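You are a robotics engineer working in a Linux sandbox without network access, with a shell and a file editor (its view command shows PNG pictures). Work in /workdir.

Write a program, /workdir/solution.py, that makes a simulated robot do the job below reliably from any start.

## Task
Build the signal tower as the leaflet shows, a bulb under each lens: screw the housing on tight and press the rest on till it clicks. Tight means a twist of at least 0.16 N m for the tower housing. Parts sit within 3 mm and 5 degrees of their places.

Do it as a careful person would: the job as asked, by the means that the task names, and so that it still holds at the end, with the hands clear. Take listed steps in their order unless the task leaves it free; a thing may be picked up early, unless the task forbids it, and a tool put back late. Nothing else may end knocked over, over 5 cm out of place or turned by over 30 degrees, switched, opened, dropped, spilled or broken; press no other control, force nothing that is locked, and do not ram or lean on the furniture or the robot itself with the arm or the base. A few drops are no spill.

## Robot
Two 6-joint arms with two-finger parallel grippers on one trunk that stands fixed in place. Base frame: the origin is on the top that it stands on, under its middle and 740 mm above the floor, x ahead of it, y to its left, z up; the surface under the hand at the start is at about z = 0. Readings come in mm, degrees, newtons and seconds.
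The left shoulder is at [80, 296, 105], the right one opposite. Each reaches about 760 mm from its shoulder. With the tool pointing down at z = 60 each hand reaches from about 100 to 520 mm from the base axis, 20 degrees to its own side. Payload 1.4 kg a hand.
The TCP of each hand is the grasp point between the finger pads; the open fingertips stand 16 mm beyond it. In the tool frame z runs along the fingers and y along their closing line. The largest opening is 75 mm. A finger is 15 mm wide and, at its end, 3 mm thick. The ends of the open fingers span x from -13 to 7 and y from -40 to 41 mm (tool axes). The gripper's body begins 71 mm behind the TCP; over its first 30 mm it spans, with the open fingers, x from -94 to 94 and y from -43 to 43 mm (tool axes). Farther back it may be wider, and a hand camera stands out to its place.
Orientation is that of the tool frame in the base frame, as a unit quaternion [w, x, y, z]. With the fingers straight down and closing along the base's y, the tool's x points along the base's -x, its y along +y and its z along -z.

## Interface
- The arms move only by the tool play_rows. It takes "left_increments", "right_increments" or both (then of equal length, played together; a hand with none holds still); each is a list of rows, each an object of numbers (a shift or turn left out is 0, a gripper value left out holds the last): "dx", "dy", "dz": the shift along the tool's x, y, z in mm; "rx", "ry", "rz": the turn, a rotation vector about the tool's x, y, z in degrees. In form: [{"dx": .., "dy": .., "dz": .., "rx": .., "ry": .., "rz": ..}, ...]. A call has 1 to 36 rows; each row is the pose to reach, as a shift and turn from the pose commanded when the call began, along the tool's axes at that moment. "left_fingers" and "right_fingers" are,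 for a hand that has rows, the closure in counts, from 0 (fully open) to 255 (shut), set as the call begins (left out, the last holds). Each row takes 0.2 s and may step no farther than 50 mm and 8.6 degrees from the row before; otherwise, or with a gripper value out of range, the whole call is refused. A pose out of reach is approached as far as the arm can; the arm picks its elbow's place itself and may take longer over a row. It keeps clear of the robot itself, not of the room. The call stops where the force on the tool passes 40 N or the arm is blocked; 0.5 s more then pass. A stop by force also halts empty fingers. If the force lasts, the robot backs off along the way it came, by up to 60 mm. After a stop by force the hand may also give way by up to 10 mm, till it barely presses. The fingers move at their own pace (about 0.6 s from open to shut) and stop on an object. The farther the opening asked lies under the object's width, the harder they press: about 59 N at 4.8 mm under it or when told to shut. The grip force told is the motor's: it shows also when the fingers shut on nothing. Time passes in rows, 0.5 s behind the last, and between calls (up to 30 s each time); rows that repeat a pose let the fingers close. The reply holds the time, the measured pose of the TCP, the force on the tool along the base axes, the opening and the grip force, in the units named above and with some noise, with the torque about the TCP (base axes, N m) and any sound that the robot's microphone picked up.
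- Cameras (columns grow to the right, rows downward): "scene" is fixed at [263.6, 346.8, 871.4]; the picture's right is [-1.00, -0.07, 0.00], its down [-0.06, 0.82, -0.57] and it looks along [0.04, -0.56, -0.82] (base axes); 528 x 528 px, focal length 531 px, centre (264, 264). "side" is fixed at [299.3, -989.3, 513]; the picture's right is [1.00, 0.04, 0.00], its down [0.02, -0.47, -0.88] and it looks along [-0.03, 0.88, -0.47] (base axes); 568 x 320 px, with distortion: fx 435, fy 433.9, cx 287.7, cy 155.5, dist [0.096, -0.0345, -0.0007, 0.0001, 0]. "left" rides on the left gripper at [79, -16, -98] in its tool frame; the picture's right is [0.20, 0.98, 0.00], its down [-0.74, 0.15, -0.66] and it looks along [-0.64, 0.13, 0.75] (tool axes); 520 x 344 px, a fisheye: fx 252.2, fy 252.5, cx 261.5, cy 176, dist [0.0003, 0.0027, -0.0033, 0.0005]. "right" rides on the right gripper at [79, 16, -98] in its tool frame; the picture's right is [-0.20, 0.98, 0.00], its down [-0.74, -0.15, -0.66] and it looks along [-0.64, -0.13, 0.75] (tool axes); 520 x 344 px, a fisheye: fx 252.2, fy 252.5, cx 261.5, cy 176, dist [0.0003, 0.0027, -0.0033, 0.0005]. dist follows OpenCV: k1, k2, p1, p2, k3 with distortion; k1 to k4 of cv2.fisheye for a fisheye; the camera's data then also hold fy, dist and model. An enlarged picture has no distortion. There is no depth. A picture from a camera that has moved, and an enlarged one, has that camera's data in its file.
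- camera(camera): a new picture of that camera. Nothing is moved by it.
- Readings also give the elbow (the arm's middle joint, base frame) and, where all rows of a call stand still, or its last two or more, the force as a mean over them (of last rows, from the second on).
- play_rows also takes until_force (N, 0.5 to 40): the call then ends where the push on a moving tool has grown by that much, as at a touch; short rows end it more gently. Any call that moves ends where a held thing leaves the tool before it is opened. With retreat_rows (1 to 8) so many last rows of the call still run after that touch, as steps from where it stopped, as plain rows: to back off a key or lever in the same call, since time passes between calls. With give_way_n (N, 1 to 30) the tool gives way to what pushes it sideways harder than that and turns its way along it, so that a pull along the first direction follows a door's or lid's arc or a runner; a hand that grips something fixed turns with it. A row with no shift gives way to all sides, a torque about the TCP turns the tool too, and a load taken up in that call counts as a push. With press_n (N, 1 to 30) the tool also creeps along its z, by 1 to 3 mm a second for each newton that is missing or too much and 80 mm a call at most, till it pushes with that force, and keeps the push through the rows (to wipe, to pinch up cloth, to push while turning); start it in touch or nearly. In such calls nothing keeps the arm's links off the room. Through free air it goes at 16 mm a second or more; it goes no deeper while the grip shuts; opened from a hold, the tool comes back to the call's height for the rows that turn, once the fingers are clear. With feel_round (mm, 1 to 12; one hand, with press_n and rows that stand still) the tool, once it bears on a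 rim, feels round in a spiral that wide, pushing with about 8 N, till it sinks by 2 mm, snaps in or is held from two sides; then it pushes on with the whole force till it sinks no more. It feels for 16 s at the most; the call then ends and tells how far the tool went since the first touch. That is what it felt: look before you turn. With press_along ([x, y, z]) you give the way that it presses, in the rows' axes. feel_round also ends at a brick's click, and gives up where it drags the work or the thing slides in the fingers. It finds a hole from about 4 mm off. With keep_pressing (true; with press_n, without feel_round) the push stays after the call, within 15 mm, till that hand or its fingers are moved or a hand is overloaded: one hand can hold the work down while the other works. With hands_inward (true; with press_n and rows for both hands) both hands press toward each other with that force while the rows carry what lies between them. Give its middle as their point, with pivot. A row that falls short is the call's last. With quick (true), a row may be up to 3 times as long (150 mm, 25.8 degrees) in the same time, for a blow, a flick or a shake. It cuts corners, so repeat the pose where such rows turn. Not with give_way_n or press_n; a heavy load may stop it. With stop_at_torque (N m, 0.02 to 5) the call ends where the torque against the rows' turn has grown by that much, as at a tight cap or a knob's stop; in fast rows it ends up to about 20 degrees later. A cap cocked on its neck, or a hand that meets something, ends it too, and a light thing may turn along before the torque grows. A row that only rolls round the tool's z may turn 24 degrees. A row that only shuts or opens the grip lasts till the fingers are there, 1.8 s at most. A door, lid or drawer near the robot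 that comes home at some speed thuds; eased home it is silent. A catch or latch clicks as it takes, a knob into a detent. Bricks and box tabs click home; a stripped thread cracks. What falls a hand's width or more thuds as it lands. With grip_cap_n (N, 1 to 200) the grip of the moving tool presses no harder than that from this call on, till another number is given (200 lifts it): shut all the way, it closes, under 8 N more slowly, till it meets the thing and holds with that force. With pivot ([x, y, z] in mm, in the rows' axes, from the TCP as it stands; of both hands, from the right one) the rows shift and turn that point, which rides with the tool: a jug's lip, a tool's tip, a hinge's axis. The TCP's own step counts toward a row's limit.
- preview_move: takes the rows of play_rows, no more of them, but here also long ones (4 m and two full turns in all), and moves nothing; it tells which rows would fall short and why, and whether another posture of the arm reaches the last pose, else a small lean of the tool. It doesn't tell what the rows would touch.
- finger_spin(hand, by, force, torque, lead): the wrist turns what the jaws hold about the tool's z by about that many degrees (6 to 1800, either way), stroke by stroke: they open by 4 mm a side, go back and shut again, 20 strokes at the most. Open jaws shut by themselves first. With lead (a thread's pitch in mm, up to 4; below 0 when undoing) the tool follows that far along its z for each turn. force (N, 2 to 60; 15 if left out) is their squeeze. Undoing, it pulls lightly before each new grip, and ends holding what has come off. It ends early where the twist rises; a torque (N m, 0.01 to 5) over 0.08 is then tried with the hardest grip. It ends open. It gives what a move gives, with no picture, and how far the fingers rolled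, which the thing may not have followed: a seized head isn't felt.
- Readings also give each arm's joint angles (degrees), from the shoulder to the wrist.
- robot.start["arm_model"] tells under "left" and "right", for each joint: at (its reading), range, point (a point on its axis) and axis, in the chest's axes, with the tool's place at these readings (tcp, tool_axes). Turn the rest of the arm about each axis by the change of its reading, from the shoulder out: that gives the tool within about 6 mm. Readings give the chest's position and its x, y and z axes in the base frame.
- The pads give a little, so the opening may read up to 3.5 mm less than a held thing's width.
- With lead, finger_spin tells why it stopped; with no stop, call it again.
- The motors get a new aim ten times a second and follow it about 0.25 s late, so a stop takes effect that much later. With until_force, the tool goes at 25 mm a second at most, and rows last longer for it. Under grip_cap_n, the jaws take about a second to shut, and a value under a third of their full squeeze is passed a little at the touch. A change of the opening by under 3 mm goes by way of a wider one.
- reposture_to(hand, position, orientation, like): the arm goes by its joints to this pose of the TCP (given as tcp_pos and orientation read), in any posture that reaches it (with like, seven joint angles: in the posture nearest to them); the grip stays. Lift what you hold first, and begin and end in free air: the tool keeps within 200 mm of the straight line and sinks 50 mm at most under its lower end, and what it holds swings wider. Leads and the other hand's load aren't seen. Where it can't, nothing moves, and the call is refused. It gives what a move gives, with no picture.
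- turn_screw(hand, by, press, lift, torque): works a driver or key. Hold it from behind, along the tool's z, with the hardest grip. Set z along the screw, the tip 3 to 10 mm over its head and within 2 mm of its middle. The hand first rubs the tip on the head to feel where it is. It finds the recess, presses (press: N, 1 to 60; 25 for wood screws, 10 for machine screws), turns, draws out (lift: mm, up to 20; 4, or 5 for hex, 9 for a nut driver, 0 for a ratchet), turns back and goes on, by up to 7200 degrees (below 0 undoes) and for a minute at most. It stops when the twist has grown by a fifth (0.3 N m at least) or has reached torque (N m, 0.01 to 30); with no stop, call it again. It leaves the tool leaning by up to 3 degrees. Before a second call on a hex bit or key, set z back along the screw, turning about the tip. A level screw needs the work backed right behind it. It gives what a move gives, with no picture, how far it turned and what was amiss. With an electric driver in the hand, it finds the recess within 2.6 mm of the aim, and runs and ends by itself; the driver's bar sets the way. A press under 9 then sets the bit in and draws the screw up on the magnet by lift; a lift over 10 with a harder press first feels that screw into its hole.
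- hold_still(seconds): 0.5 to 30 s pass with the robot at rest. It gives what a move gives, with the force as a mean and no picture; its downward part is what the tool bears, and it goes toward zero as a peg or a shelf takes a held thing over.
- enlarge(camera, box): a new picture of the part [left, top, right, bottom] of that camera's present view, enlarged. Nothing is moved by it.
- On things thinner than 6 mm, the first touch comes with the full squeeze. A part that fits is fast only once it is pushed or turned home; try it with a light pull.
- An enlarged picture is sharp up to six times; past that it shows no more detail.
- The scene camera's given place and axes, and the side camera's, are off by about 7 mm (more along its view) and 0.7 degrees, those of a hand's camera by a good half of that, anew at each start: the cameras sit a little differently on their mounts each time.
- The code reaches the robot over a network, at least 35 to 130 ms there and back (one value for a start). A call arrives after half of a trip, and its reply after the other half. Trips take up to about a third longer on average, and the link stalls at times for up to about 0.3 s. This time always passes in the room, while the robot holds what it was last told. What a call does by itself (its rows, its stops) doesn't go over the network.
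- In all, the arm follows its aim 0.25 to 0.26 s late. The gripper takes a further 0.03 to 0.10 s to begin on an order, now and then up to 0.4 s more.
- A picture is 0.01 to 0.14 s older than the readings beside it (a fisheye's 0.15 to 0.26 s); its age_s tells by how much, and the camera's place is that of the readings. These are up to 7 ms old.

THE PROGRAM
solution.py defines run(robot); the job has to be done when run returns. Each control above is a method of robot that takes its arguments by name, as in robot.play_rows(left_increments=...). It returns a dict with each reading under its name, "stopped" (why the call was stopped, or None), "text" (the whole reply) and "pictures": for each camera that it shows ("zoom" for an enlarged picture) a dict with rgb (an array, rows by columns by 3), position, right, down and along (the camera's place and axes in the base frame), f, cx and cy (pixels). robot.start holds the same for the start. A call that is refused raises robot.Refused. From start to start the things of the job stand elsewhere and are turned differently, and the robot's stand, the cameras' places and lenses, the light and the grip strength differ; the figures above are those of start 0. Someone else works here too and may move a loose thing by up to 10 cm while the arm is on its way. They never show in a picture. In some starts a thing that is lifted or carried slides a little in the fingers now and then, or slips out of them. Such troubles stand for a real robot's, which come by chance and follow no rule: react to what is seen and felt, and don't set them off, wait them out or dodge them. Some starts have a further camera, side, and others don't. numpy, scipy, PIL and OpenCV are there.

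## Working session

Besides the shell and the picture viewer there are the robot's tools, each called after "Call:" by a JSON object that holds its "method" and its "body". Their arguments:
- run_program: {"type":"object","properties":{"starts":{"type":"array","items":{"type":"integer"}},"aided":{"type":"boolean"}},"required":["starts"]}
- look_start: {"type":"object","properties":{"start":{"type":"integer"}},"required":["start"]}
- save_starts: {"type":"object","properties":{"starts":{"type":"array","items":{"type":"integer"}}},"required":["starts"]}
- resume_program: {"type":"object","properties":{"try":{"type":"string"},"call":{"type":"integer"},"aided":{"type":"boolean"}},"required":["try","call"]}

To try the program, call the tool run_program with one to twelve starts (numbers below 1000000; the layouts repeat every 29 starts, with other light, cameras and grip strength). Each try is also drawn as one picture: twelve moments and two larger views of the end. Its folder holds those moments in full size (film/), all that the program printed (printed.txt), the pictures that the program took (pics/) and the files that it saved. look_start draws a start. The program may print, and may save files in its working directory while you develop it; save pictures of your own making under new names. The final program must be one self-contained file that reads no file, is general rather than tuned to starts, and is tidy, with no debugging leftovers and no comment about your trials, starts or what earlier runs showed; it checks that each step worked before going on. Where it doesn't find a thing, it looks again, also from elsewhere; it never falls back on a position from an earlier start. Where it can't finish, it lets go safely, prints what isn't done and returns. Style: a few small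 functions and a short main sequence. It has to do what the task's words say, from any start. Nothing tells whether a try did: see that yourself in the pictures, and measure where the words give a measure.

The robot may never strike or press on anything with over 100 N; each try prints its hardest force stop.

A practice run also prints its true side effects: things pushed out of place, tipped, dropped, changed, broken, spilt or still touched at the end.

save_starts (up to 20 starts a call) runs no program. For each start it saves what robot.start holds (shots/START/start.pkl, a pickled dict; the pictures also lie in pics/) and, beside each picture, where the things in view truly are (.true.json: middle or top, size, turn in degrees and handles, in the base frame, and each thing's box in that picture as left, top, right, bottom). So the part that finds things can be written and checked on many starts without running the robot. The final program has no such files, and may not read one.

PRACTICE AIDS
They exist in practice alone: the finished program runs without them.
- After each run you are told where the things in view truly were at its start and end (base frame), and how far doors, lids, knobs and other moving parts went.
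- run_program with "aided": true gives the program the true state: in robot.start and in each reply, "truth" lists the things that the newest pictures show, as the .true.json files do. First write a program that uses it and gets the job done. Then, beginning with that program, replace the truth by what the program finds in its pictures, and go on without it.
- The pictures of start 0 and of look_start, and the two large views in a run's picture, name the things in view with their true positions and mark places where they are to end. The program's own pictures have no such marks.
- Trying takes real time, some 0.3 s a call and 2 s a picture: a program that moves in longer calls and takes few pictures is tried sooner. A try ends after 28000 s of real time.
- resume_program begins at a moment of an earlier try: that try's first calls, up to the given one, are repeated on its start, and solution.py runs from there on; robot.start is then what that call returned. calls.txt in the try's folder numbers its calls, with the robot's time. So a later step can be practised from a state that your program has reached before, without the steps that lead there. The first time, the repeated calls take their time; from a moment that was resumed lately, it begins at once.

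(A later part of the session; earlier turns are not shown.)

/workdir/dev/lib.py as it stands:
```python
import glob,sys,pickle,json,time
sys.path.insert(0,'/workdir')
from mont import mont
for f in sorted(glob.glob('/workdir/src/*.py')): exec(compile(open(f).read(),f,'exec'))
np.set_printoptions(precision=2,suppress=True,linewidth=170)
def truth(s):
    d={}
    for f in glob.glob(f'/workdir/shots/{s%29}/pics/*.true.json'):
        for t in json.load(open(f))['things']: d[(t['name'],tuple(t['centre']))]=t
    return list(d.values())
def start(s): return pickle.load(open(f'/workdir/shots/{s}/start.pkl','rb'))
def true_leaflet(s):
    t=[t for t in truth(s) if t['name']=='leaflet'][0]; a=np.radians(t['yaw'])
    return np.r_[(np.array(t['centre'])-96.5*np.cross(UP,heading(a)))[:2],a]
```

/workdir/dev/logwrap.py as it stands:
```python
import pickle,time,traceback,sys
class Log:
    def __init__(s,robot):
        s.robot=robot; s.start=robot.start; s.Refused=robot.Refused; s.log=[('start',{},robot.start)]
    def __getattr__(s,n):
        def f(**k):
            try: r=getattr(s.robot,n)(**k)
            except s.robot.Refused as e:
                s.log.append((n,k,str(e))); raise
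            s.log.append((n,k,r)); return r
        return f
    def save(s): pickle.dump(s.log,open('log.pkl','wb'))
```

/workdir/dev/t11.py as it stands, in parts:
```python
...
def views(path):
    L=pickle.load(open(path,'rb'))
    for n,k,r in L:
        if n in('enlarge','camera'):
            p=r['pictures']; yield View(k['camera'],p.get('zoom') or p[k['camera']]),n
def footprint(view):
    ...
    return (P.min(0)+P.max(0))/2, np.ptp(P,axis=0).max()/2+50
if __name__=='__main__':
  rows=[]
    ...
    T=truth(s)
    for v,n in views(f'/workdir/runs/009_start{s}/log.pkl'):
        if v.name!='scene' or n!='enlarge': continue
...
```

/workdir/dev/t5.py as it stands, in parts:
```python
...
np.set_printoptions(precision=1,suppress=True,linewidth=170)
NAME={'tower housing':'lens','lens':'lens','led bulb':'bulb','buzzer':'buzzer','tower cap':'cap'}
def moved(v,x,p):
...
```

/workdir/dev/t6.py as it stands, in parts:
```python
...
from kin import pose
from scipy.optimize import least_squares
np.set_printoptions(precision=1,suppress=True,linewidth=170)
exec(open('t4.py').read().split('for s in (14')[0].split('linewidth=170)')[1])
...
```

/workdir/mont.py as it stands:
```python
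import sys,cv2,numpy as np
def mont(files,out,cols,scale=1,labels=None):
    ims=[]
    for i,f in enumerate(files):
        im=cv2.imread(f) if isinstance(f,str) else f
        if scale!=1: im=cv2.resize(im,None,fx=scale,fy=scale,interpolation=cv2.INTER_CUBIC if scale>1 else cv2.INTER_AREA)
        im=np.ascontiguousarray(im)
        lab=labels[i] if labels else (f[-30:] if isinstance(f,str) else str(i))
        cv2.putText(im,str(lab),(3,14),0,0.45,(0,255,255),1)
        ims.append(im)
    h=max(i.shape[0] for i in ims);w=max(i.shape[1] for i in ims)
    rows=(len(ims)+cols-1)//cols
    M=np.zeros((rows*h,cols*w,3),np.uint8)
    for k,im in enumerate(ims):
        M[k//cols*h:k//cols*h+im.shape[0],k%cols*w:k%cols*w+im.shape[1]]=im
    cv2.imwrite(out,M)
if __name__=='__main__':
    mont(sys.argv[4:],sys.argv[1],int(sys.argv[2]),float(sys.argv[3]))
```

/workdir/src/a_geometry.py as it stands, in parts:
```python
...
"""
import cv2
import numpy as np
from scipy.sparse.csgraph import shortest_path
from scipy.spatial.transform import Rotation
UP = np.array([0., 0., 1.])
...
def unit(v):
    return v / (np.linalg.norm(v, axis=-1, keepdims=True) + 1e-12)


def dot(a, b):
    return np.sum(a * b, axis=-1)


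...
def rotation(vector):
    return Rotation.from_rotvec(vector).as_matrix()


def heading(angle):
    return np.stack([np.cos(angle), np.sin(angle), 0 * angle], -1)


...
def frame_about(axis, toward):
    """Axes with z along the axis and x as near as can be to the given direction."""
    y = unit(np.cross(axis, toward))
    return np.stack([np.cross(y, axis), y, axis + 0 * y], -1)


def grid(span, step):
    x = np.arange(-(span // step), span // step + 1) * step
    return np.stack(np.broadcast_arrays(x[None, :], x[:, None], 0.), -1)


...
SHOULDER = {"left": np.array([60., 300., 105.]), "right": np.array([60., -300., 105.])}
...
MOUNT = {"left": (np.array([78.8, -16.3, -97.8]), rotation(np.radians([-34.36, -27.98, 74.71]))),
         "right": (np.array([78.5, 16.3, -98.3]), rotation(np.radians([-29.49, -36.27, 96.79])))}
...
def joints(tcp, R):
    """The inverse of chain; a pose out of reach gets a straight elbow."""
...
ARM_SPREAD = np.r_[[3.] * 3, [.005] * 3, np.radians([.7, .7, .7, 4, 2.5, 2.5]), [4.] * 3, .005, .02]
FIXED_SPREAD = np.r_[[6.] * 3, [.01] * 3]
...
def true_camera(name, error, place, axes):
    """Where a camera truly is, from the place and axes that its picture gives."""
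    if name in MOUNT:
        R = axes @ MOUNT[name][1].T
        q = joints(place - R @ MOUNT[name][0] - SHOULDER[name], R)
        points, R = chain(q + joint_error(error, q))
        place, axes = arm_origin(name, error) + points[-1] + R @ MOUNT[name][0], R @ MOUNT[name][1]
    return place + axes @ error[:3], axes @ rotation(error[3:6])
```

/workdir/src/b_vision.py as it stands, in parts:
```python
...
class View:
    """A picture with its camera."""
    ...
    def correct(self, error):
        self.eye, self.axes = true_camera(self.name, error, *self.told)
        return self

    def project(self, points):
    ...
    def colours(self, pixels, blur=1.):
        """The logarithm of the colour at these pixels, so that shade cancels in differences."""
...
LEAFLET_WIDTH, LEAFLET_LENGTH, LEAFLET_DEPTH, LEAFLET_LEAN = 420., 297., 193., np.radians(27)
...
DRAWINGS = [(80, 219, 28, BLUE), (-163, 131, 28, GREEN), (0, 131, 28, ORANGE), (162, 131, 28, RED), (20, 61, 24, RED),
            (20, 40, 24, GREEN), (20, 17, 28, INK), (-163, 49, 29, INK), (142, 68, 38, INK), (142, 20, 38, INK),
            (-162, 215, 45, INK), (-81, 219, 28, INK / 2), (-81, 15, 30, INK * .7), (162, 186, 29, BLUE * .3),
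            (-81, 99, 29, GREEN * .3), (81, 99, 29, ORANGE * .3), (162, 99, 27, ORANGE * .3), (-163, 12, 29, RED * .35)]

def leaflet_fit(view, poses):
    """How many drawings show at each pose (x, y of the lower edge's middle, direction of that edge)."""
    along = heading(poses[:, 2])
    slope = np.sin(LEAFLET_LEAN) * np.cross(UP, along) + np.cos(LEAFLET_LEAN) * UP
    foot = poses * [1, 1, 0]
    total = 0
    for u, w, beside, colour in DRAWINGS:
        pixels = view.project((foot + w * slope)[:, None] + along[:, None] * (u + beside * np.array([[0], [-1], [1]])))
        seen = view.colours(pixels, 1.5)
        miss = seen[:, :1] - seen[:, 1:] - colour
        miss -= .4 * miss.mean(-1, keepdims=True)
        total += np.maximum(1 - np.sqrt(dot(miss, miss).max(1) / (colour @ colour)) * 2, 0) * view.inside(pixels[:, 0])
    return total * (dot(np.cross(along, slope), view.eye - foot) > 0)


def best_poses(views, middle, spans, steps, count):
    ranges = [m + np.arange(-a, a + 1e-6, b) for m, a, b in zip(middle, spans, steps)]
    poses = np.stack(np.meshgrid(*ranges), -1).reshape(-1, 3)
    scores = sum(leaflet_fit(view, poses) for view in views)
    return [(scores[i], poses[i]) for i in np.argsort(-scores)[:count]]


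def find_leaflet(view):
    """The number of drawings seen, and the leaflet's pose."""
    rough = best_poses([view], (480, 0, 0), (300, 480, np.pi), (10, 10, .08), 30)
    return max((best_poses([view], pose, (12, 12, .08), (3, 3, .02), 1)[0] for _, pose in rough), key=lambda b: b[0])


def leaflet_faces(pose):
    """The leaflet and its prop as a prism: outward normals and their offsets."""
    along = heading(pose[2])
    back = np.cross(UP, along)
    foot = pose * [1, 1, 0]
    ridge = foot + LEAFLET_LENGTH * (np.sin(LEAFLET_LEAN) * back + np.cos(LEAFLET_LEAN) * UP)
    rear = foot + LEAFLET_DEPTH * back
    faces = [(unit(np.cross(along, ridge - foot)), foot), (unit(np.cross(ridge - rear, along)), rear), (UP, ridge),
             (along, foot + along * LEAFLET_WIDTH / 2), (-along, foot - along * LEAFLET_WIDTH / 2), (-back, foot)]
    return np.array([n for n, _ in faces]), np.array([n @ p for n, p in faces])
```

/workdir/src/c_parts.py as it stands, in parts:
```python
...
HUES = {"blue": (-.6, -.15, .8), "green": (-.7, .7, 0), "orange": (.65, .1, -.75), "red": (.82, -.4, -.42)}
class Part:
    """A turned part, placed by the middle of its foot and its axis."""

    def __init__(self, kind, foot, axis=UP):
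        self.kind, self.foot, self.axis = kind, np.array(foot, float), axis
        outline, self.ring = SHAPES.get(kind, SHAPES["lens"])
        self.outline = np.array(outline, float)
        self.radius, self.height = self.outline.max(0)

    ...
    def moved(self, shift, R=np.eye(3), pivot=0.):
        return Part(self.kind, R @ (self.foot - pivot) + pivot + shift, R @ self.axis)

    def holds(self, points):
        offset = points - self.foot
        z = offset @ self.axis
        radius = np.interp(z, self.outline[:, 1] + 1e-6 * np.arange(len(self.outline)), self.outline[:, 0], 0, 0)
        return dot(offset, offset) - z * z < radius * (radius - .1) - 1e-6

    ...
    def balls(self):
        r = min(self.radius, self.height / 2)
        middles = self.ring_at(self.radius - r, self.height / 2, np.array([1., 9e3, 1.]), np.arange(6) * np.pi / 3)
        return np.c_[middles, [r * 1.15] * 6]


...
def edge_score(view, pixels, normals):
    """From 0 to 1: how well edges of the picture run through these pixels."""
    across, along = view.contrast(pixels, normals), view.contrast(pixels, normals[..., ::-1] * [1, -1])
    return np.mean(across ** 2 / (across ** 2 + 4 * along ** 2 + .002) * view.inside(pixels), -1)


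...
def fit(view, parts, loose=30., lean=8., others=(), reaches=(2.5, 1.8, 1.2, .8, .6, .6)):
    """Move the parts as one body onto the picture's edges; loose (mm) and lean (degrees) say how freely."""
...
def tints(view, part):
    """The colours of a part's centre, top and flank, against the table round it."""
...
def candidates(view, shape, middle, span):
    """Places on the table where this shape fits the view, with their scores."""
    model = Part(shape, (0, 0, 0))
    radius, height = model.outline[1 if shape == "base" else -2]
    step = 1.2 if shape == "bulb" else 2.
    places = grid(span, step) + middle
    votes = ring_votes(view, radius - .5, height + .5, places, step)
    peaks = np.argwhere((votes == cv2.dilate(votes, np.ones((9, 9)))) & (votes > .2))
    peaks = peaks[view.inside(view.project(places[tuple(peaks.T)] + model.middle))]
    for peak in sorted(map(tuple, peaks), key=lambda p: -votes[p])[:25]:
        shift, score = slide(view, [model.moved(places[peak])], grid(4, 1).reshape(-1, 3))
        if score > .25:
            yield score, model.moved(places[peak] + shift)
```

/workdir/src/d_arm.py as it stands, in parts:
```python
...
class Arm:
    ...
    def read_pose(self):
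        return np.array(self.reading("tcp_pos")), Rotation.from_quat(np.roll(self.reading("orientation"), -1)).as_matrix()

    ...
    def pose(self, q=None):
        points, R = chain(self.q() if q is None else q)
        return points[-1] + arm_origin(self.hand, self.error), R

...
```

```bash
cd /workdir/dev; cat > t12.py <<'E'
from lib import *
def load(p):
    d=json.load(open(p+'.json')); d['rgb']=cv2.imread(p+'.png')[...,::-1]; return d
for n in ('016','020','023','026','030'):
    d=load(f'/workdir/runs/008_start23/pics/{n}_zoom'); v=View('left',d)
    g=cv2.GaussianBlur(v.rgb[...,1].astype(np.float32),(0,0),1)
    thr=np.where(cv2.dilate(g,np.ones((15,15)))>110,95,62)
    m=(g<thr).astype(np.uint8)
    m=cv2.morphologyEx(m,cv2.MORPH_OPEN,np.ones((3,3)))
    cs,_=cv2.findContours(m,cv2.RETR_EXTERNAL,cv2.CHAIN_APPROX_NONE)
    print(n,v.focal,v.middle)
    for c in sorted([c for c in cs if cv2.contourArea(c)>3000],key=lambda c:c[:,0,0].mean()):
        a=cv2.approxPolyDP(c,2.0,True)[:,0]
        a=a[a[:,1]<400]
        ray=np.c_[(a-v.middle)/v.focal,np.ones(len(a))]@MOUNT['left'][1].T
        t=(-3-MOUNT['left'][0][0])/ray[:,0]
        P=MOUNT['left'][0]+t[:,None]*ray
        print('  ',[(tuple(map(int,u)),round(p[1],1).item(),round(p[2],1).item()) for u,p in zip(a,P)])
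E
python3 t12.py; grep -n "opening\|fingers" ../runs/008_start23/printed.txt ../runs/008_start23/solution.py | head
```

```text
016 [581.4 581.4] [263.7 276.7]
   [((90, 170), -43.3, 28.1), ((84, 172), -44.4, 26.7), ((69, 190), -45.9, 18.2), ((0, 170), -62.6, 21.5), ((2, 178), -61.1, 18.4), ((65, 197), -46.1, 15.1), ((29, 240), -49.1, -1.9), ((0, 262), -52.3, -9.8), ((82, 298), -35.0, -16.4), ((97, 208), -38.4, 13.0), ((183, 234), -18.2, 8.5), ((192, 234), -16.2, 9.1), ((194, 237), -15.6, 8.1), ((214, 238), -11.1, 8.9), ((209, 234), -12.3, 10.1), ((100, 201), -38.3, 15.9), ((97, 197), -39.3, 17.2), ((98, 174), -41.1, 26.9)]
   [((413, 230), 41.0, 26.3), ((398, 258), 34.3, 12.9), ((387, 347), 26.3, -17.8), ((519, 362), 56.0, -16.6), ((470, 307), 49.2, -1.2), ((425, 232), 44.3, 26.3), ((421, 229), 43.4, 27.4)]
020 [581.4 581.4] [263.7 276.7]
   [((0, 170), -62.6, 21.5), ((2, 178), -61.1, 18.4), ((104, 208), -36.9, 13.4), ((68, 255), -40.5, -4.7), ((0, 311), -48.0, -22.7), ((120, 299), -28.0, -15.2), ((133, 220), -29.8, 10.7), ((189, 234), -16.8, 8.9), ((206, 241), -12.8, 7.3), ((214, 241), -11.0, 7.8), ((216, 244), -10.5, 6.8), ((233, 242), -6.6, 8.6), ((136, 212), -29.7, 13.9), ((134, 207), -30.4, 15.7), ((137, 182), -31.5, 26.4), ((130, 177), -33.5, 28.1), ((123, 179), -35.0, 26.6), ((109, 200), -36.4, 16.9), ((103, 202), -37.6, 15.7)]
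   [((381, 224), 32.1, 26.5), ((365, 257), 25.6, 11.1), ((361, 286), 23.1, 0.1), ((434, 304), 40.2, -2.2), ((389, 224), 34.4, 27.1)]
023 [581.4 581.4] [263.7 276.7]
   [((0, 170), -62.6, 21.5), ((2, 178), -61.1, 18.4), ((144, 221), -27.4, 11.0), ((123, 257), -29.7, -2.6), ((0, 373), -43.6, -36.2), ((157, 312), -20.5, -17.3), ((169, 232), -21.3, 8.4), ((175, 231), -20.1, 9.2), ((230, 249), -7.2, 5.8), ((249, 247), -2.8, 7.7), ((173, 224), -20.8, 11.7), ((176, 188), -21.8, 26.7), ((170, 184), -23.5, 28.0), ((162, 188), -25.2, 25.6), ((148, 213), -27.0, 14.3), ((143, 215), -27.9, 13.2)]
   [((261, 251), -0.0, 6.9), ((263, 259), 0.5, 4.2), ((291, 265), 7.0, 3.6), ((298, 270), 8.5, 2.2), ((309, 270), 11.1, 2.9), ((313, 275), 12.0, 1.3), ((327, 276), 15.3, 1.7), ((320, 333), 12.3, -16.6), ((396, 302), 30.8, -3.5), ((355, 220), 24.9, 26.3), ((343, 219), 21.6, 25.8), ((326, 271), 15.2, 3.5)]
026 [581.4 581.4] [263.7 276.7]
   [((0, 171), -62.4, 21.1), ((1, 178), -61.3, 18.4), ((189, 236), -16.8, 8.2), ((173, 269), -19.0, -4.0), ((213, 249), -11.0, 4.9), ((218, 245), -10.0, 6.6), ((277, 264), 3.7, 3.2), ((289, 265), 6.5, 3.5), ((281, 324), 4.2, -15.6), ((344, 286), 19.0, -0.8), ((345, 284), 19.3, -0.1), ((380, 296), 27.3, -2.3), ((388, 296), 29.2, -1.9), ((403, 304), 32.4, -3.8), ((418, 305), 36.1, -3.4), ((421, 309), 36.5, -4.6), ((436, 309), 40.3, -3.8), ((439, 315), 40.6, -5.6), ((456, 313), 45.0, -4.1), ((344, 278), 19.3, 2.0), ((312, 211), 13.4, 27.0), ((303, 212), 10.9, 25.8), ((287, 260), 6.1, 5.2), ((219, 239), -9.9, 8.9), ((217, 231), -10.5, 11.8), ((220, 195), -10.7, 27.0), ((214, 192), -12.3, 27.9), ((206, 196), -14.2, 25.5), ((192, 228), -16.4, 11.3), ((187, 229), -17.5, 10.6)]
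030 [581.4 581.4] [263.7 276.7]
   [((266, 202), 1.2, 27.4), ((258, 201), -0.9, 27.3), ((254, 204), -1.9, 25.6), ((227, 280), -7.4, -4.8), ((299, 291), 8.4, -4.8), ((270, 207), 2.3, 25.5)]
../runs/008_start23/solution.py:9:        A.goto(polar('left',az,260,130),tool_axes(az,0,roll),fingers=f)
../runs/008_start23/solution.py:14:        A.play([(A.cp,A.cR)]*5,fingers=f)
```

```bash
cd /workdir/dev; cat > t13.py <<'E'
from lib import *
RIM=np.array([[5,6.7,-11],[5,2.4,15.5],[5,0,16],[-5,0,16],[-21,0,0]])
def finger_scores(view,shifts):
    share=np.linspace(.1,.9,5)[:,None,None]
    rim=RIM+[0,37.5,0]
    P=(rim[:-1]+share*np.diff(rim,axis=0)).reshape(-1,3); T=np.tile(unit(np.diff(rim,axis=0)),(5,1))
    P=np.vstack([P,P*[1,-1,1]]); T=np.vstack([T,T*[1,-1,1]])
    place,axes=MOUNT[view.name]
    world=lambda p: view.eye+((p-place)@axes)@view.axes.T
    px=view.project(world(P)); n=unit(view.project(world(P+.1*T))-px)[:,::-1]*[-1,1]
    return edge_score(view,view.project(world(P)-(shifts@view.axes.T)[:,None]),n), px
def cube(span,step):
    x=np.arange(-span,span+1e-6,step); return np.stack(np.meshgrid(x,x,x),-1).reshape(-1,3)
out={'left':[],'right':[]}; ims=[]
for s in range(40):
    if s==36: continue
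    st=start(s)
    for h in out:
        v=View(h,st['pictures'][h])
        c=cube(10,.8); sc,_=finger_scores(v,c); b=c[sc.argmax()]
        c=cube(1.5,.25)+b; sc,_=finger_scores(v,c); b=c[sc.argmax()]
        out[h].append([*b,sc.max()])
for h in out:
    a=np.array(out[h]); print(h,a[:,3].round(2)); a=a[a[:,3]>.6]; print(len(a),a.mean(0),a.std(0)); print(a.T)
E
python3 t13.py
```

```text
left [0.81 0.89 0.89 0.84 0.88 0.81 0.88 0.76 0.84 0.9  0.87 0.85 0.9  0.82 0.81 0.89 0.83 0.78 0.8  0.8  0.9  0.82 0.83 0.82 0.78 0.83 0.83 0.84 0.89 0.82 0.89 0.89 0.86
 0.87 0.76 0.89 0.8  0.91 0.88]
39 [-0.26  0.76  1.82  0.84] [2.11 2.52 3.31 0.04]
[[-1.75  0.4  -2.    0.95 -1.75 -1.75  0.95  0.15  0.65  2.   -0.65  0.4  -1.2  -1.45 -0.9   0.4  -0.9  -1.2  -0.95  1.75  3.85 -6.8   1.45  1.45 -0.65  3.3   0.95
   0.15 -2.8   0.95 -1.45 -1.2   3.6  -1.7  -0.65  2.8  -5.45 -1.2   0.15]
 [ 0.15  3.85 -1.2   0.65  4.4  -2.8  -1.5  -2.   -0.4   2.    0.4   0.9   0.4  -3.35 -0.15  4.1   0.4  -1.45  0.15 -0.15  0.4   2.8  -0.65 -0.15 -0.15  1.15  5.2
  -1.5   5.7  -0.15  5.7  -5.2   2.3   0.9  -0.15  6.25  0.1  -0.15  2.8 ]
 [ 2.3  -7.3   1.7   1.95  8.4  -3.3   4.15  0.95 -2.05  4.95  3.3   2.3   0.7   1.75  2.6  -0.4   2.05  5.45 -5.55  3.65  2.85  5.2  -0.2   1.7  -0.9  -4.6   7.9
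  -2.5   1.7   3.9  -0.15  3.9   4.15  2.85  4.95  4.95  2.85  1.4   3.35]
 [ 0.81  0.89  0.89  0.84  0.88  0.81  0.88  0.76  0.84  0.9   0.87  0.85  0.9   0.82  0.81  0.89  0.83  0.78  0.8   0.8   0.9   0.82  0.83  0.82  0.78  0.83  0.83
   0.84  0.89  0.82  0.89  0.89  0.86  0.87  0.76  0.89  0.8   0.91  0.88]]
right [0.91 0.9  0.89 0.79 0.85 0.92 0.89 0.82 0.91 0.75 0.89 0.78 0.9  0.9  0.86 0.88 0.88 0.87 0.85 0.76 0.9  0.83 0.88 0.87 0.84 0.84 0.82 0.87 0.78 0.92 0.79 0.9  0.83
 0.77 0.92 0.9  0.9  0.69 0.89]
39 [0.32 0.11 3.14 0.85] [2.26 2.32 4.05 0.06]
[[ 0.4  -3.05  2.55  0.95 -1.2  -2.3  -0.15 -1.2  -0.65 -0.65 -1.2  -4.9  -0.4  -0.15 -1.2   1.75  0.4   2.5  -0.15  4.4   0.9  -0.65 -0.15  5.2   0.95  4.15  0.4
  -0.95  2.8   3.3  -0.15  1.75 -0.4  -5.75 -2.    2.25  0.95  1.2   2.8 ]
 [ 0.9  -0.95 -1.75 -3.85  1.2   3.05  0.9  -0.95 -1.2   0.4   1.75  1.75 -2.25 -1.5  -3.05 -0.65  0.4   0.4   3.85  0.1  -0.65  1.5   3.6   4.1  -2.55  3.85 -1.2
   3.85 -3.3   1.45  4.95  0.4  -0.95 -4.95 -0.15 -2.   -0.7  -0.4  -0.95]
 [ 3.7   5.75 -6.8   2.25  7.05  2.5   3.1   8.95  8.4   2.25 -1.75 -0.85  1.15  5.3   0.65  8.2   2.    7.9   6.8   0.4  -0.95  1.45  6.25  4.4  -6.2  -0.65 11.25
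  -1.15  9.65  4.7   1.25  0.1   0.65  2.6   0.45  6.3   7.05  1.5   7.05]
 [ 0.91  0.9   0.89  0.79  0.85  0.92  0.89  0.82  0.91  0.75  0.89  0.78  0.9   0.9   0.86  0.88  0.88  0.87  0.85  0.76  0.9   0.83  0.88  0.87  0.84  0.84  0.82
   0.87  0.78  0.92  0.79  0.9   0.83  0.77  0.92  0.9   0.9   0.69  0.89]]
```

```bash
cd /workdir; cat >> src/c_parts.py <<'E'


def kind_of(view, part):
    """What a fitted shape is by its colours, or None."""
    centre, top, flank = tints(view, part)
    hue = flank - flank.mean()
    plain = np.linalg.norm(hue) < .2
    marked = np.linalg.norm(centre - top) > .35
    if np.ptp(top) > .35:
        return None
    if part.kind in ("base", "buzzer"):
        return part.kind if plain and not marked and top.mean() < -.1 and flank.mean() < -.3 else None
    if top.mean() < 0:
        return None
    if part.kind == "bulb":
        return "bulb" if centre[0] - centre[2] > .35 and centre[0] > top[0] - .3 else None
    if part.kind == "cap":
        return "cap" if plain and not marked and top.mean() > .1 else None
    if plain:
        return "housing" if marked else None
    return max(HUES, key=lambda name: hue @ HUES[name])


FINGER_RIM = np.array([[6.5, 44.2, -12.8], [6.5, 39.9, 13.7], [6.5, 37.5, 14.2], [-3.5, 37.5, 14.2], [-19.5, 37.5, -1.8]])


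def find_tcp(views):
    """Where the TCP lies in a hand camera's own axes, from the rims of the open fingers in its views."""
    place, axes = MOUNT[views[0].name]
    sides = np.diff(FINGER_RIM, axis=0)
    points = (FINGER_RIM[:-1] + np.linspace(.1, .9, 5)[:, None, None] * sides).reshape(-1, 3)
    points, ahead = [np.vstack([p, p * [1, -1, 1]]) @ axes for p in (points, points + np.tile(sides, (5, 1)) / 50)]
    tcp = -place @ axes
    for span, step in ((13, 1.), (1.5, .25)):
        trials = tcp + (grid(span, step) + grid(span, step)[0, :, :1, None, None] * UP).reshape(-1, 3)
        scores = 0
        for view in views:
            def project(local):
                return view.project(view.eye + local @ view.axes.T)
            normals = unit(project(tcp + ahead) - project(tcp + points))[:, ::-1] * [-1, 1]
            scores += edge_score(view, project(trials[:, None] + points), normals)
        tcp = trials[scores.argmax()]
    return tcp
E
python3 - <<'E'
import re
p='/workdir/src/a_geometry.py'; s=open(p).read()
s=s.replace("from scipy.sparse.csgraph","from scipy.optimize import least_squares\nfrom scipy.sparse.csgraph")
s=s.replace('''        R = axes @ MOUNT[name][1].T
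        q = joints(place - R @ MOUNT[name][0] - SHOULDER[name], R)''','''        R = axes @ MOUNT[name][1].T
        q = joints(place - R @ MOUNT[name][0] - SHOULDER[name], R)''')
open(p,'w').write(s)
p='/workdir/src/b_vision.py'; s=open(p).read()
s=s[:s.index('def leaflet_fit')]+'''def leaflet_fit(view, poses):
    """How many drawings show at each pose (x, y of the lower edge's middle, direction of that edge)."""
    along = heading(poses[:, 2])
    slope = np.sin(LEAFLET_LEAN) * np.cross(UP, along) + np.cos(LEAFLET_LEAN) * UP
    foot = poses * [1, 1, 0]
    total = np.zeros(len(poses))
    hopeful = np.flatnonzero(dot(np.cross(along, slope), view.eye - foot) > 0)
    for count, (u, w, beside, colour) in enumerate(DRAWINGS):
        hopeful = hopeful[total[hopeful] > 0] if count == 4 else hopeful
        if not len(hopeful):
            break
        places = u + beside * np.array([[0], [-1], [1]])
        pixels = view.project((foot[hopeful] + w * slope[hopeful])[:, None] + along[hopeful, None] * places)
        seen = view.colours(pixels, 1.5)
        miss = seen[:, :1] - seen[:, 1:] - colour
        miss -= .4 * miss.mean(-1, keepdims=True)
        match = np.maximum(1 - 2 * np.sqrt(dot(miss, miss).max(1) / (colour @ colour)), 0)
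        total[hopeful] += match * view.inside(pixels[:, 0])
    return total


def best_poses(views, middle, spans, steps, count):
    ranges = [m + np.arange(-a, a + 1e-6, b) for m, a, b in zip(middle, spans, steps)]
    poses = np.stack(np.meshgrid(*ranges), -1).reshape(-1, 3)
    scores = sum(leaflet_fit(view, poses) for view in views)
    return [(scores[i], poses[i]) for i in np.argsort(-scores)[:count]]


def find_leaflet(views):
    """The number of drawings seen, and the leaflet's pose."""
    rough = best_poses(views, (480, 0, 0), (300, 480, np.pi), (10, 10, .08), 20)
    return max((best_poses(views, pose, (12, 12, .08), (3, 3, .02), 1)[0] for _, pose in rough), key=lambda b: b[0])


'''+s[s.index('def leaflet_faces'):]
open(p,'w').write(s)
E
cat > src/e_cell.py <<'E'

# ---------------------------------------------------------------- the work place

class Cell:
    """What is known of the work place: parts, leaflet, and the calibration of arms and cameras."""

    def __init__(self, robot):
        self.robot, self.reply = robot, robot.start
        self.whole = {name: View(name, picture) for name, picture in robot.start["pictures"].items()}
        self.spreads = {name: ARM_SPREAD if name in MOUNT else FIXED_SPREAD for name in self.whole}
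        self.errors = {name: 0 * spread for name, spread in self.spreads.items()}
        self.arms = [Arm(self, hand) for hand in SHOULDER]
        self.tcp_seen = {}
        self.sightings = {name: [] for name in self.whole}
        self.loose, self.tower = [], []
        self.leaflet = self.wall = None

    def posts(self, without=None):
        """The parts as upright posts: x, y, radius, height."""
        posts = [(*part.middle[:2], part.radius, part.foot[2] + part.height) for part in self.loose if part is not without]
        for part in self.tower:
            posts += [(*part.foot[:2], r, part.foot[2] + z) for r, z in part.outline[1::2]]
        return posts

    def look(self, name, point=None, span=None):
        """A new picture, enlarged to the span (mm) round the point if one is given."""
        if point is None:
            self.reply = self.robot.camera(camera=name)
            self.whole[name] = View(name, self.reply["pictures"][name])
            return self.whole[name].correct(self.errors[name])
        whole = self.aimed(name)
        half = np.clip(span * whole.scale(point), whole.size[0] / 12, whole.size.min() / 2)
        middle = np.clip(whole.project(point), half, whole.size - half)
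        self.reply = self.robot.enlarge(camera=name, box=[*map(float, middle - half), *map(float, middle + half)])
        return View(name, self.reply["pictures"]["zoom"]).correct(self.errors[name])

    def aimed(self, name):
        """The camera's whole view as it stands now; its picture may be old."""
        view = copy(self.whole[name])
        for arm in self.arms:
            if arm.hand == name:
                tcp, R = arm.read_pose()
                view.told = tcp + R @ MOUNT[name][0], R @ MOUNT[name][1]
        return view.correct(self.errors[name])

    def hidden(self, point, eye):
        """Whether the robot or the leaflet stands between the eye and the point."""
        ray = np.linspace(point, eye, 80)
        if self.leaflet is not None:
            normals, offsets = leaflet_faces(self.leaflet)
            if np.any((ray @ normals.T - offsets).max(-1) < -5):
                return True
        for arm in self.arms:
            middles, radii = arm.balls(arm.q(), FULL_OPENING)
            inside = np.linalg.norm(ray[:, None] - middles, axis=-1) < radii * .7
            if np.any(inside & ~inside[-1]):
                return True
        return min(np.hypot(*(point[:2] - at[:2])) for at in (STAND[0], *SHOULDER.values())) < 55

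    def detect(self, view, middle=(350, 0, 0), span=850):
        """The upright parts that the view shows on the table, within the span of the middle."""
        places = (grid(span, span / 40) + middle).reshape(-1, 3)
        places = places[view.inside(view.project(places + 15 * UP)) & (np.abs(places[:, 0] - 380) < 500)]
        places = places[view.focal[0] > .4 * np.linalg.norm(places - view.eye, axis=1)]
        if not len(places):
            return []
        area = (places.min(0) + places.max(0)) / 2, np.ptp(places, axis=0).max() / 2 + 50
        found = []
        for part in sorted((p for shape in SHAPES for p in candidates(view, shape, *area)), key=lambda p: -p.score):
            part.kind = kind_of(view, part)
            crowded = any(np.hypot(*(part.foot - p.foot)[:2]) < part.radius + p.radius - 8 for p in found)
            if part.kind and not crowded and not self.hidden(part.foot + part.height * UP, view.eye):
                found.append(part)
        return found

    def note(self, view, seen, spot, height=0.):
        """Keep a sighting of a fitted part that stands at this height over the spot."""
        distance, scale = np.linalg.norm(seen.middle - view.eye), view.scale(seen.middle)
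        blur = (.3 + .5 / scale) / (2 * seen.radius)
        spread = np.r_[[np.hypot(.6 / scale, .4 + distance / 500)] * 2, np.hypot(blur * distance, .8)]
        weights = frame_about(unit(seen.middle - view.eye) @ view.axes, np.array([1., 0, 0])) / spread
        self.sightings[view.name].append((*view.told, (seen.middle - view.eye) @ view.axes, weights, seen.axis @ view.axes,
                                          1 / (.015 + 2 * blur), height + seen.height / 2, spot))

    def calibrate(self):
        """Find the errors of arms and cameras, and the parts' places, that best explain all sightings."""
        spots = list({id(s[-1]): s[-1] for sightings in self.sightings.values() for s in sightings}.values())
        tables = {name: [*map(np.array, list(zip(*sightings))[:-1]), [spots.index(s[-1]) for s in sightings]]
                  for name, sightings in self.sightings.items() if sightings}
        cuts = np.cumsum([len(spread) for spread in self.spreads.values()])

        def unpack(x):
            *pieces, places = np.split(x, cuts)
            errors = {name: piece * spread for piece, (name, spread) in zip(pieces, self.spreads.items())}
            return errors, np.c_[places.reshape(-1, 2), np.zeros(len(spots))]

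        def misses(x):
            errors, places = unpack(x)
            out = [x[:cuts[-1]]]
            for hand, tcp in self.tcp_seen.items():
                expected = (-MOUNT[hand][0] @ MOUNT[hand][1] - errors[hand][:3]) @ rotation(errors[hand][3:6])
                out.append((expected - tcp) / [.3, .3, .8])
            for name, (place, axes, local, weights, axis, firmness, height, index) in tables.items():
                eye, axes = true_camera(name, errors[name], place, axes)
                offsets = (places[index] + height[:, None] * UP - eye)[:, None] @ axes - local[:, None]
                miss = np.c_[(offsets @ weights)[:, 0], np.cross(axes[:, 2], axis) * firmness[:, None]]
                out.append((miss / (1 + dot(miss, miss)[:, None] / 25) ** .35).ravel())
            return np.concatenate(out)

        first = [self.errors[name] / spread for name, spread in self.spreads.items()] + [spot.foot[:2] for spot in spots]
        self.errors, places = unpack(least_squares(misses, np.concatenate(first), ftol=1e-4, max_nfev=25).x)
        for spot, place in zip(spots, places):
            spot.foot = place
        for part in self.tower[1:]:
            part.foot[:2] = self.tower[0].foot[:2]

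    def learn(self, view, found):
        """Enter the found parts in the map, and calibrate by those that it already holds."""
        new = []
        practised = len({id(s[-1]) for s in self.sightings[view.name]}) > 2
        for part in found:
            seen = fit(view, [part], lean=3)[0][0]
            if not self.match(view, seen, part, 28 if practised else 0 if part.kind == "bulb" else 90):
                new.append((part, (seen.middle - view.eye) @ view.axes, seen.axis @ view.axes))
        self.calibrate()
        view.correct(self.errors[view.name])
        for part, middle, axis in new:
            ray, axis = view.axes @ middle, view.axes @ axis
            seen = Part(part.kind, view.eye + ray - axis * part.height / 2, axis)
            part.foot = (view.eye + ray * (part.height / 2 - view.eye[2]) / ray[2]) * [1, 1, 0]
            if not self.match(view, seen, part, 22) and part.score > .5:
                self.loose.append(part)
                self.note(view, seen, part)

    def match(self, view, seen, part, gate):
        """Count the sighting for the nearest known part of its kind, if that lies within the gate."""
        known = [(np.linalg.norm(p.foot - part.foot), p) for p in self.loose + self.tower[:1] if p.kind == part.kind]
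        distance, spot = min(known, key=lambda k: k[0], default=(np.inf, None))
        if distance < gate:
            spot.score = max(spot.score, part.score)
            self.note(view, seen, spot)
        return distance < gate

    def first_sight(self, view):
        """Before it is calibrated a wrist may sag by some degrees: take the sag that shows the parts best."""
        def trial(sag):
            return self.detect(view.correct(self.errors[view.name] + np.radians(sag) * np.eye(len(ARM_SPREAD))[9]))
        sag, found = max(((sag, trial(sag)) for sag in (0, -3, 3, -6, 6)), key=lambda t: sum(p.score ** 4 for p in t[1]))
        view.correct(self.errors[view.name] + np.radians(sag) * np.eye(len(ARM_SPREAD))[9])
        return found

    def study(self, view, *area):
        unpractised = view.name in MOUNT and len(self.sightings[view.name]) < 2
        self.learn(view, self.first_sight(view) if unpractised else self.detect(view, *area))
E
python3 - <<'E'
p='/workdir/src/a_geometry.py'; s=open(p).read()
s=s.replace("import cv2\n","from copy import copy\n\nimport cv2\n")
open(p,'w').write(s)
p='/workdir/src/c_parts.py'; s=open(p).read()
s=s.replace('''    def __init__(self, kind, foot, axis=UP):
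        self.kind, self.foot, self.axis = kind, np.array(foot, float), axis''','''    def __init__(self, kind, foot, axis=UP, score=0.):
        self.kind, self.foot, self.axis, self.score = kind, np.array(foot, float), axis, score''')
s=s.replace("R @ (self.foot - pivot) + pivot + shift, R @ self.axis)","R @ (self.foot - pivot) + pivot + shift, R @ self.axis, self.score)")
s=s.replace('''        if score > .25:
            yield score, model.moved(places[peak] + shift)''','''        if score > .4:
            yield Part(shape, places[peak] + shift, UP, score)''')
s=s.replace('"""Places on the table where this shape fits the view, with their scores."""','"""This shape at the places on the table where it fits the view."""')
open(p,'w').write(s)
E
cat > dev/t14.py <<'E'
from lib import *
class Fake:
    def __init__(s,st): s.start=st
def name(p): return {'housing':'tower housing','bulb':'led bulb','cap':'tower cap','buzzer':'buzzer','base':'x'}.get(p.kind,'lens')
def report(c,T):
    o=[]
    for p in sorted(c.loose,key=lambda p:p.kind):
        d=[np.array(p.foot[:2])-t['centre'][:2] for t in T if t['name']==name(p)]
        d=min(d,key=np.linalg.norm) if d else p.foot[:2]
        o.append(f"{p.kind[:4]} {p.score:.2f} {d[0]:.0f},{d[1]:.0f}")
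    print('   ',' | '.join(o))
if __name__=='__main__':
  for s in map(int,sys.argv[1:]):
    L=pickle.load(open(f'/workdir/runs/009_start{s}/log.pkl','rb')); T=truth(s)
    c=Cell(Fake(L[0][2])); print('start',s)
    for h in MOUNT: c.tcp_seen[h]=find_tcp([c.whole[h]])
    first=True
    for n,k,r in L[1:]:
        if isinstance(r,str): continue
        c.reply=r
        if n not in('enlarge','camera'): continue
        t0=time.time(); nm=k['camera']
        v=View(nm,r['pictures'].get('zoom') or r['pictures'][nm]).correct(c.errors[nm])
        if n=='camera' and nm=='scene':
            sc,c.leaflet=find_leaflet([v]); print(' leaflet',round(sc,1),c.leaflet-true_leaflet(s),round(time.time()-t0,1)); continue
        if nm!='scene' and first: report(c,T); first=False
        n0=len(c.sightings[nm]); c.study(v)
        if nm!='scene': print(' ',nm,len(c.sightings[nm])-n0,round(time.time()-t0,1),np.degrees(c.errors[nm][6:12]).round(1),end='')
    print(); report(c,T)
E
cd dev; python3 t14.py 1 6 9 > /tmp/o1 2>&1 & cd /workdir/dev;  python3 t14.py 22 11 32 > /tmp/o2 2>&1; wait; cat /tmp/o1 /tmp/o2
```

```text
start 1
 leaflet 7.4 [ 8.05 11.65  0.  ] 1.6
Traceback (most recent call last):
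  File "/workdir/dev/t14.py", line 27, in <module>
    n0=len(c.sightings[nm]); c.study(v)
                             ~~~~~~~^^^
  File "/workdir/src/e_cell.py", line 154, in study
    self.learn(view, self.first_sight(view) if unpractised else self.detect(view, *area))
                                                                ~~~~~~~~~~~^^^^^^^^^^^^^
  File "/workdir/src/e_cell.py", line 72, in detect
    if part.kind and not crowded and not self.hidden(part.foot + part.height * UP, view.eye):
                                         ~~~~~~~~~~~^^^^^^^^^^^^^^^^^^^^^^^^^^^^^^^^^^^^^^^^
  File "/workdir/src/e_cell.py", line 54, in hidden
    middles, radii = arm.balls(arm.q(), FULL_OPENING)
                               ~~~~~^^
  File "/workdir/src/d_arm.py", line 30, in q
    tcp, R = self.read_pose()
             ~~~~~~~~~~~~~~^^
  File "/workdir/src/d_arm.py", line 27, in read_pose
    return np.array(self.reading("tcp_pos")), Rotation.from_quat(np.roll(self.reading("orientation"), -1)).as_matrix()
                    ~~~~~~~~~~~~^^^^^^^^^^^
  File "/workdir/src/d_arm.py", line 24, in reading
    return self.cell.reply[f"{self.hand}_{name}"]
           ~~~~~~~~~~~~~~~^^^^^^^^^^^^^^^^^^^^^^^
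KeyError: 'left_tcp_pos'
start 22
 leaflet 3.5 [114.24 112.76   0.59] 1.3
Traceback (most recent call last):
  File "/workdir/dev/t14.py", line 27, in <module>
    n0=len(c.sightings[nm]); c.study(v)
                             ~~~~~~~^^^
  File "/workdir/src/e_cell.py", line 154, in study
    self.learn(view, self.first_sight(view) if unpractised else self.detect(view, *area))
                                                                ~~~~~~~~~~~^^^^^^^^^^^^^
  File "/workdir/src/e_cell.py", line 72, in detect
    if part.kind and not crowded and not self.hidden(part.foot + part.height * UP, view.eye):
                                         ~~~~~~~~~~~^^^^^^^^^^^^^^^^^^^^^^^^^^^^^^^^^^^^^^^^
  File "/workdir/src/e_cell.py", line 54, in hidden
    middles, radii = arm.balls(arm.q(), FULL_OPENING)
                               ~~~~~^^
  File "/workdir/src/d_arm.py", line 30, in q
    tcp, R = self.read_pose()
             ~~~~~~~~~~~~~~^^
  File "/workdir/src/d_arm.py", line 27, in read_pose
    return np.array(self.reading("tcp_pos")), Rotation.from_quat(np.roll(self.reading("orientation"), -1)).as_matrix()
                    ~~~~~~~~~~~~^^^^^^^^^^^
  File "/workdir/src/d_arm.py", line 24, in reading
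    return self.cell.reply[f"{self.hand}_{name}"]
           ~~~~~~~~~~~~~~~^^^^^^^^^^^^^^^^^^^^^^^
KeyError: 'left_tcp_pos'
```

```bash
cd /workdir; python3 - <<'E'
p='/workdir/src/e_cell.py'; s=open(p).read()
s=s.replace('''            self.reply = self.robot.camera(camera=name)
            self.whole[name] = View(name, self.reply["pictures"][name])
''','''            self.whole[name] = View(name, self.robot.camera(camera=name)["pictures"][name])
''')
s=s.replace('''        self.reply = self.robot.enlarge(camera=name, box=[*map(float, middle - half), *map(float, middle + half)])
        return View(name, self.reply["pictures"]["zoom"]).correct(self.errors[name])''','''        reply = self.robot.enlarge(camera=name, box=[*map(float, middle - half), *map(float, middle + half)])
        return View(name, reply["pictures"]["zoom"]).correct(self.errors[name])''')
open(p,'w').write(s)
p='/workdir/dev/t14.py'; s=open(p).read()
s=s.replace("        c.reply=r\n","        if 'left_tcp_pos' in r: c.reply=r\n")
s=s.replace("round(time.time()-t0,1)); continue","round(time.time()-t0,1)); c.leaflet=c.leaflet if sc>4.5 else None; continue")
open(p,'w').write(s)
E
export OMP_NUM_THREADS=1; cd dev; python3 t14.py 1 6 9 > /tmp/o1 2>&1 & cd /workdir/dev;  python3 t14.py 22 11 32 > /tmp/o2 2>&1; wait; cat /tmp/o1 /tmp/o2
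```

```text
start 1
 leaflet 7.4 [ 8.05 11.65  0.  ] 1.8
    base 0.88 352,215 | blue 0.89 -3,5 | bulb 0.81 -1,5 | bulb 0.80 -2,5 | bulb 0.75 -1,5 | bulb 0.81 -1,5 | buzz 0.92 -2,6 | cap 0.87 -2,3 | hous 0.50 206,598 | hous 0.81 -2,5 | oran 0.89 -1,5
  left 7 6.7 [-0.2  0.4  0.1  1.7 -0.8  3.5]  left 10 2.2 [-0.6  1.3  0.1 -0.4 -0.8  3. ]  left 9 2.6 [-0.6  0.9  0.1 -0.3 -1.   3.3]  left 7 2.0 [-0.4  0.6  0.1 -0.1 -1.2  3.7]  left 3 1.8 [-0.3  0.6  0.1 -0.1 -1.3  3.8]  right 7 7.0 [-0.1  0.4  0.  -0.3  1.   1. ]  right 3 2.3 [-0.3  0.6  0.1 -0.1  0.5  0.1]  right 0 1.9 [-0.3  0.6  0.1 -0.1  0.5  0.1]  right 0 1.5 [-0.3  0.6  0.1 -0.1  0.5  0.1]  right 0 1.4 [-0.3  0.6  0.1 -0.1  0.5  0.1]
    base 0.88 352,212 | blue 0.89 -0,-0 | bulb 0.81 1,1 | bulb 0.80 0,0 | bulb 0.81 -0,-1 | bulb 0.81 -2,-1 | buzz 0.92 -0,-0 | buzz 0.66 -95,125 | buzz 0.53 -108,357 | cap 0.88 -5,-2 | cap 0.66 -9,-823 | cap 0.50 -163,-671 | cap 0.56 68,627 | gree 0.87 1,-1 | hous 0.50 205,592 | hous 0.81 -1,-1 | hous 0.53 419,358 | oran 0.91 0,-0 | red 0.82 -1,-5
start 6
 leaflet 9.7 [36.5  26.   -0.01] 1.8
    base 0.73 304,203 | bulb 0.78 4,5 | bulb 0.77 5,4 | buzz 0.89 4,4 | buzz 0.52 -173,274 | gree 0.95 5,4 | oran 0.95 5,3 | red 0.89 6,5
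  left 6 6.3 [ 0.1 -0.2 -0.  -1.4 -1.3 -1.2]  left 9 2.4 [ 0.1  0.5 -0.  -2.3 -1.6 -1.8]  left 8 2.7 [ 0.2  0.2 -0.  -2.1 -1.8 -1.3]  left 4 2.0 [ 0.3  0.2 -0.1 -2.1 -1.8 -1.2]  left 4 2.0 [ 0.3  0.  -0.1 -2.1 -1.8 -1.1]  right 5 7.1 [ 0.6  0.   0.1  3.1 -0.6 -1.3]  right 3 2.2 [ 0.4  0.   0.1  3.3 -0.4 -1.3]  right 1 2.1 [ 0.4  0.   0.1  3.3 -0.4 -1.3]  right 0 1.7 [ 0.4  0.   0.1  3.3 -0.4 -1.3]  right 0 1.9 [ 0.4  0.   0.1  3.3 -0.4 -1.3]
    base 0.76 299,200 | blue 0.86 1,-4 | bulb 0.87 2,1 | bulb 0.79 -0,-1 | bulb 0.80 1,-0 | bulb 0.84 1,1 | buzz 0.89 1,1 | buzz 0.52 -176,271 | buzz 0.59 -89,-486 | buzz 0.59 -98,-3 | cap 0.88 -2,-3 | cap 0.50 -386,452 | gree 0.95 -0,-0 | hous 0.81 0,-4 | hous 0.53 324,417 | oran 0.95 1,-1 | red 0.89 1,-0
start 9
 leaflet 11.9 [18.63  4.56 -6.27] 1.9
    base 0.76 359,55 | blue 0.84 13,2 | bulb 0.81 5,5 | bulb 0.80 3,5 | bulb 0.80 4,2 | bulb 0.77 8,1 | buzz 0.81 5,2 | cap 0.89 6,7 | gree 0.89 9,1 | hous 0.87 9,1 | oran 0.87 4,1 | red 0.93 4,2
  left 9 6.8 [ 0.1 -0.1 -0.  -0.6  1.5 -0.8]  left 7 2.6 [-0.6  0.7  0.  -2.1  1.2 -1.9]  left 5 2.4 [-0.5  0.7  0.  -2.1  1.  -1.5]  left 1 1.1 [-0.4  0.6 -0.  -2.   0.9 -1.4]  left 0 1.0 [-0.4  0.6 -0.  -2.   0.9 -1.4]  right 7 6.2 [ 0.1  0.   0.   1.2 -0.8 -1.5]  right 0 0.5 [ 0.1  0.   0.   1.2 -0.8 -1.5]  right 0 0.5 [ 0.1  0.   0.   1.2 -0.8 -1.5]
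    base 0.76 349,53 | blue 0.84 0,-7 | bulb 0.81 -1,4 | bulb 0.80 -3,4 | bulb 0.80 -1,2 | bulb 0.77 2,-1 | buzz 0.85 0,1 | buzz 0.54 -206,-381 | buzz 0.53 -301,-62 | cap 0.89 0,6 | cap 0.56 -700,-388 | cap 0.52 179,837 | gree 0.90 2,-1 | hous 0.87 2,-1 | oran 0.94 1,1 | red 0.93 -2,2
start 22
 leaflet 3.5 [114.24 112.76   0.59] 1.5
    base 0.85 363,212 | blue 0.87 11,-2 | bulb 0.81 8,1 | bulb 0.80 8,0 | bulb 0.78 7,0 | bulb 0.80 7,1 | buzz 0.87 8,-1 | cap 0.87 7,1 | gree 0.90 7,1 | hous 0.85 9,-0 | oran 0.88 8,-1 | red 0.93 9,-1
  left 8 6.7 [ 0.1 -0.1  0.1  2.2 -0.7 -0.5]  left 9 2.2 [-0.2  0.1  0.   2.  -1.3 -0.9]  left 9 2.8 [-0.1  0.3  0.1  1.8 -1.4 -0.8]  left 3 1.9 [-0.1  0.2  0.1  2.  -1.5 -0.7]  left 3 2.0 [-0.   0.1  0.   2.1 -1.5 -0.5]  right 7 7.7 [ 0.4 -0.3 -0.1 -1.8 -0.3 -2. ]  right 4 2.6 [-0.3  0.3 -0.  -2.4  0.6 -1.5]  right 2 2.1 [-0.2  0.5 -0.  -2.7  0.5 -1.2]  right 1 1.4 [-0.2  0.5 -0.  -2.7  0.5 -1.2]  right 0 1.8 [-0.2  0.5 -0.  -2.7  0.5 -1.2]
    base 0.85 352,214 | blue 0.89 -1,0 | bulb 0.81 -1,2 | bulb 0.80 -1,1 | bulb 0.78 -1,2 | bulb 0.80 -1,2 | buzz 0.88 0,2 | buzz 0.61 -186,-98 | cap 0.90 -2,1 | cap 0.56 97,-781 | cap 0.54 17,-847 | cap 0.54 76,-517 | cap 0.59 353,-448 | cap 0.56 367,-351 | cap 0.61 358,65 | cap 0.55 311,156 | cap 0.51 185,-554 | cap 0.62 181,437 | cap 0.57 199,-64 | cap 0.51 232,1 | cap 0.51 -187,-105 | cap 0.53 303,-873 | gree 0.90 -1,1 | hous 0.85 -1,2 | hous 0.54 173,260 | oran 0.94 -0,2 | red 0.93 -2,-0
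start 11
 leaflet 4.5 [29.42  1.97 -0.02] 1.4
    base 0.77 362,217 | blue 0.90 10,5 | bulb 0.79 9,6 | bulb 0.77 9,5 | buzz 0.84 9,5 | gree 0.82 10,5 | hous 0.87 9,4 | oran 0.80 10,5 | red 0.92 10,6
  left 7 6.1 [0.  0.1 0.1 3.4 1.9 1.6]  left 9 2.4 [-0.2  1.2  0.1  1.1  2.2  1.8]  left 9 2.4 [-0.3  1.1  0.1  1.1  2.3  1.5]  left 6 1.7 [-0.2  0.9  0.   1.1  2.4  1.6]  left 3 1.6 [-0.2  0.9  0.   1.2  2.4  1.6]  right 5 7.2 [ 0.3 -0.2 -0.1 -2.2 -0.1 -0.3]  right 2 2.4 [ 0.1  0.1 -0.  -2.4  0.5 -0.1]  right 1 2.2 [ 0.1  0.1 -0.  -2.4  0.5 -0.1]  right 0 1.6 [ 0.1  0.1 -0.  -2.4  0.5 -0.1]  right 1 1.6 [ 0.1  0.1 -0.  -2.4  0.5 -0.1]
    base 0.77 349,209 | blue 0.93 -1,-3 | bulb 0.79 -4,-4 | bulb 0.77 -3,-2 | bulb 0.82 -0,-3 | buzz 0.84 -1,-2 | buzz 0.54 173,-229 | buzz 0.61 -180,-5 | cap 0.57 292,-909 | cap 0.56 211,-991 | cap 0.89 -2,-3 | cap 0.55 16,-252 | cap 0.56 262,451 | cap 0.53 227,-117 | cap 0.50 533,-1124 | gree 0.90 -1,-3 | hous 0.87 -1,-4 | hous 0.51 721,701 | hous 0.53 -73,205 | hous 0.53 333,-1009 | oran 0.87 -4,-3 | red 0.92 -4,-6
start 32
 leaflet 8.7 [-11.29 -20.57   0.  ] 1.5
    base 0.76 337,220 | blue 0.90 -18,1 | bulb 0.80 -18,1 | bulb 0.81 -17,2 | bulb 0.76 -18,1 | bulb 0.76 -17,3 | buzz 0.84 -18,4 | cap 0.86 -17,3 | gree 0.92 -17,2 | oran 0.57 -15,17 | red 0.92 -17,-2
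  left 5 7.1 [ 0.1  0.2 -0.1 -3.8  0.7 -0.9]  left 8 2.4 [-0.3  0.8 -0.1 -6.3  0.9 -1.2]  left 8 2.2 [-0.3  0.7 -0.1 -6.3  1.2 -1.3]  left 7 1.4 [-0.2  0.2 -0.1 -6.1  1.3 -1. ]  left 0 1.2 [-0.2  0.3 -0.1 -6.1  1.3 -1. ]  right 7 8.0 [0.3 0.  0.1 2.4 0.5 4.4]  right 5 2.2 [-0.4  0.6  0.1  2.6  1.2  0.1]  right 2 2.1 [-0.6  0.5  0.1  2.7  1.2 -0.3]  right 0 1.5 [-0.6  0.5  0.1  2.7  1.2 -0.3]  right 0 1.5 [-0.6  0.5  0.1  2.7  1.2 -0.3]
    base 0.76 349,214 | base 0.51 582,900 | blue 0.90 -2,-1 | bulb 0.80 -3,0 | bulb 0.81 -2,2 | bulb 0.76 -4,0 | bulb 0.84 -1,3 | buzz 0.86 -2,1 | buzz 0.51 736,363 | buzz 0.52 637,930 | buzz 0.54 -43,203 | cap 0.88 -4,2 | cap 0.51 126,-979 | cap 0.61 149,597 | cap 0.55 100,224 | cap 0.52 -45,200 | gree 0.95 -1,3 | hous 0.79 -1,-3 | oran 0.94 -1,2 | red 0.92 -4,-1
```

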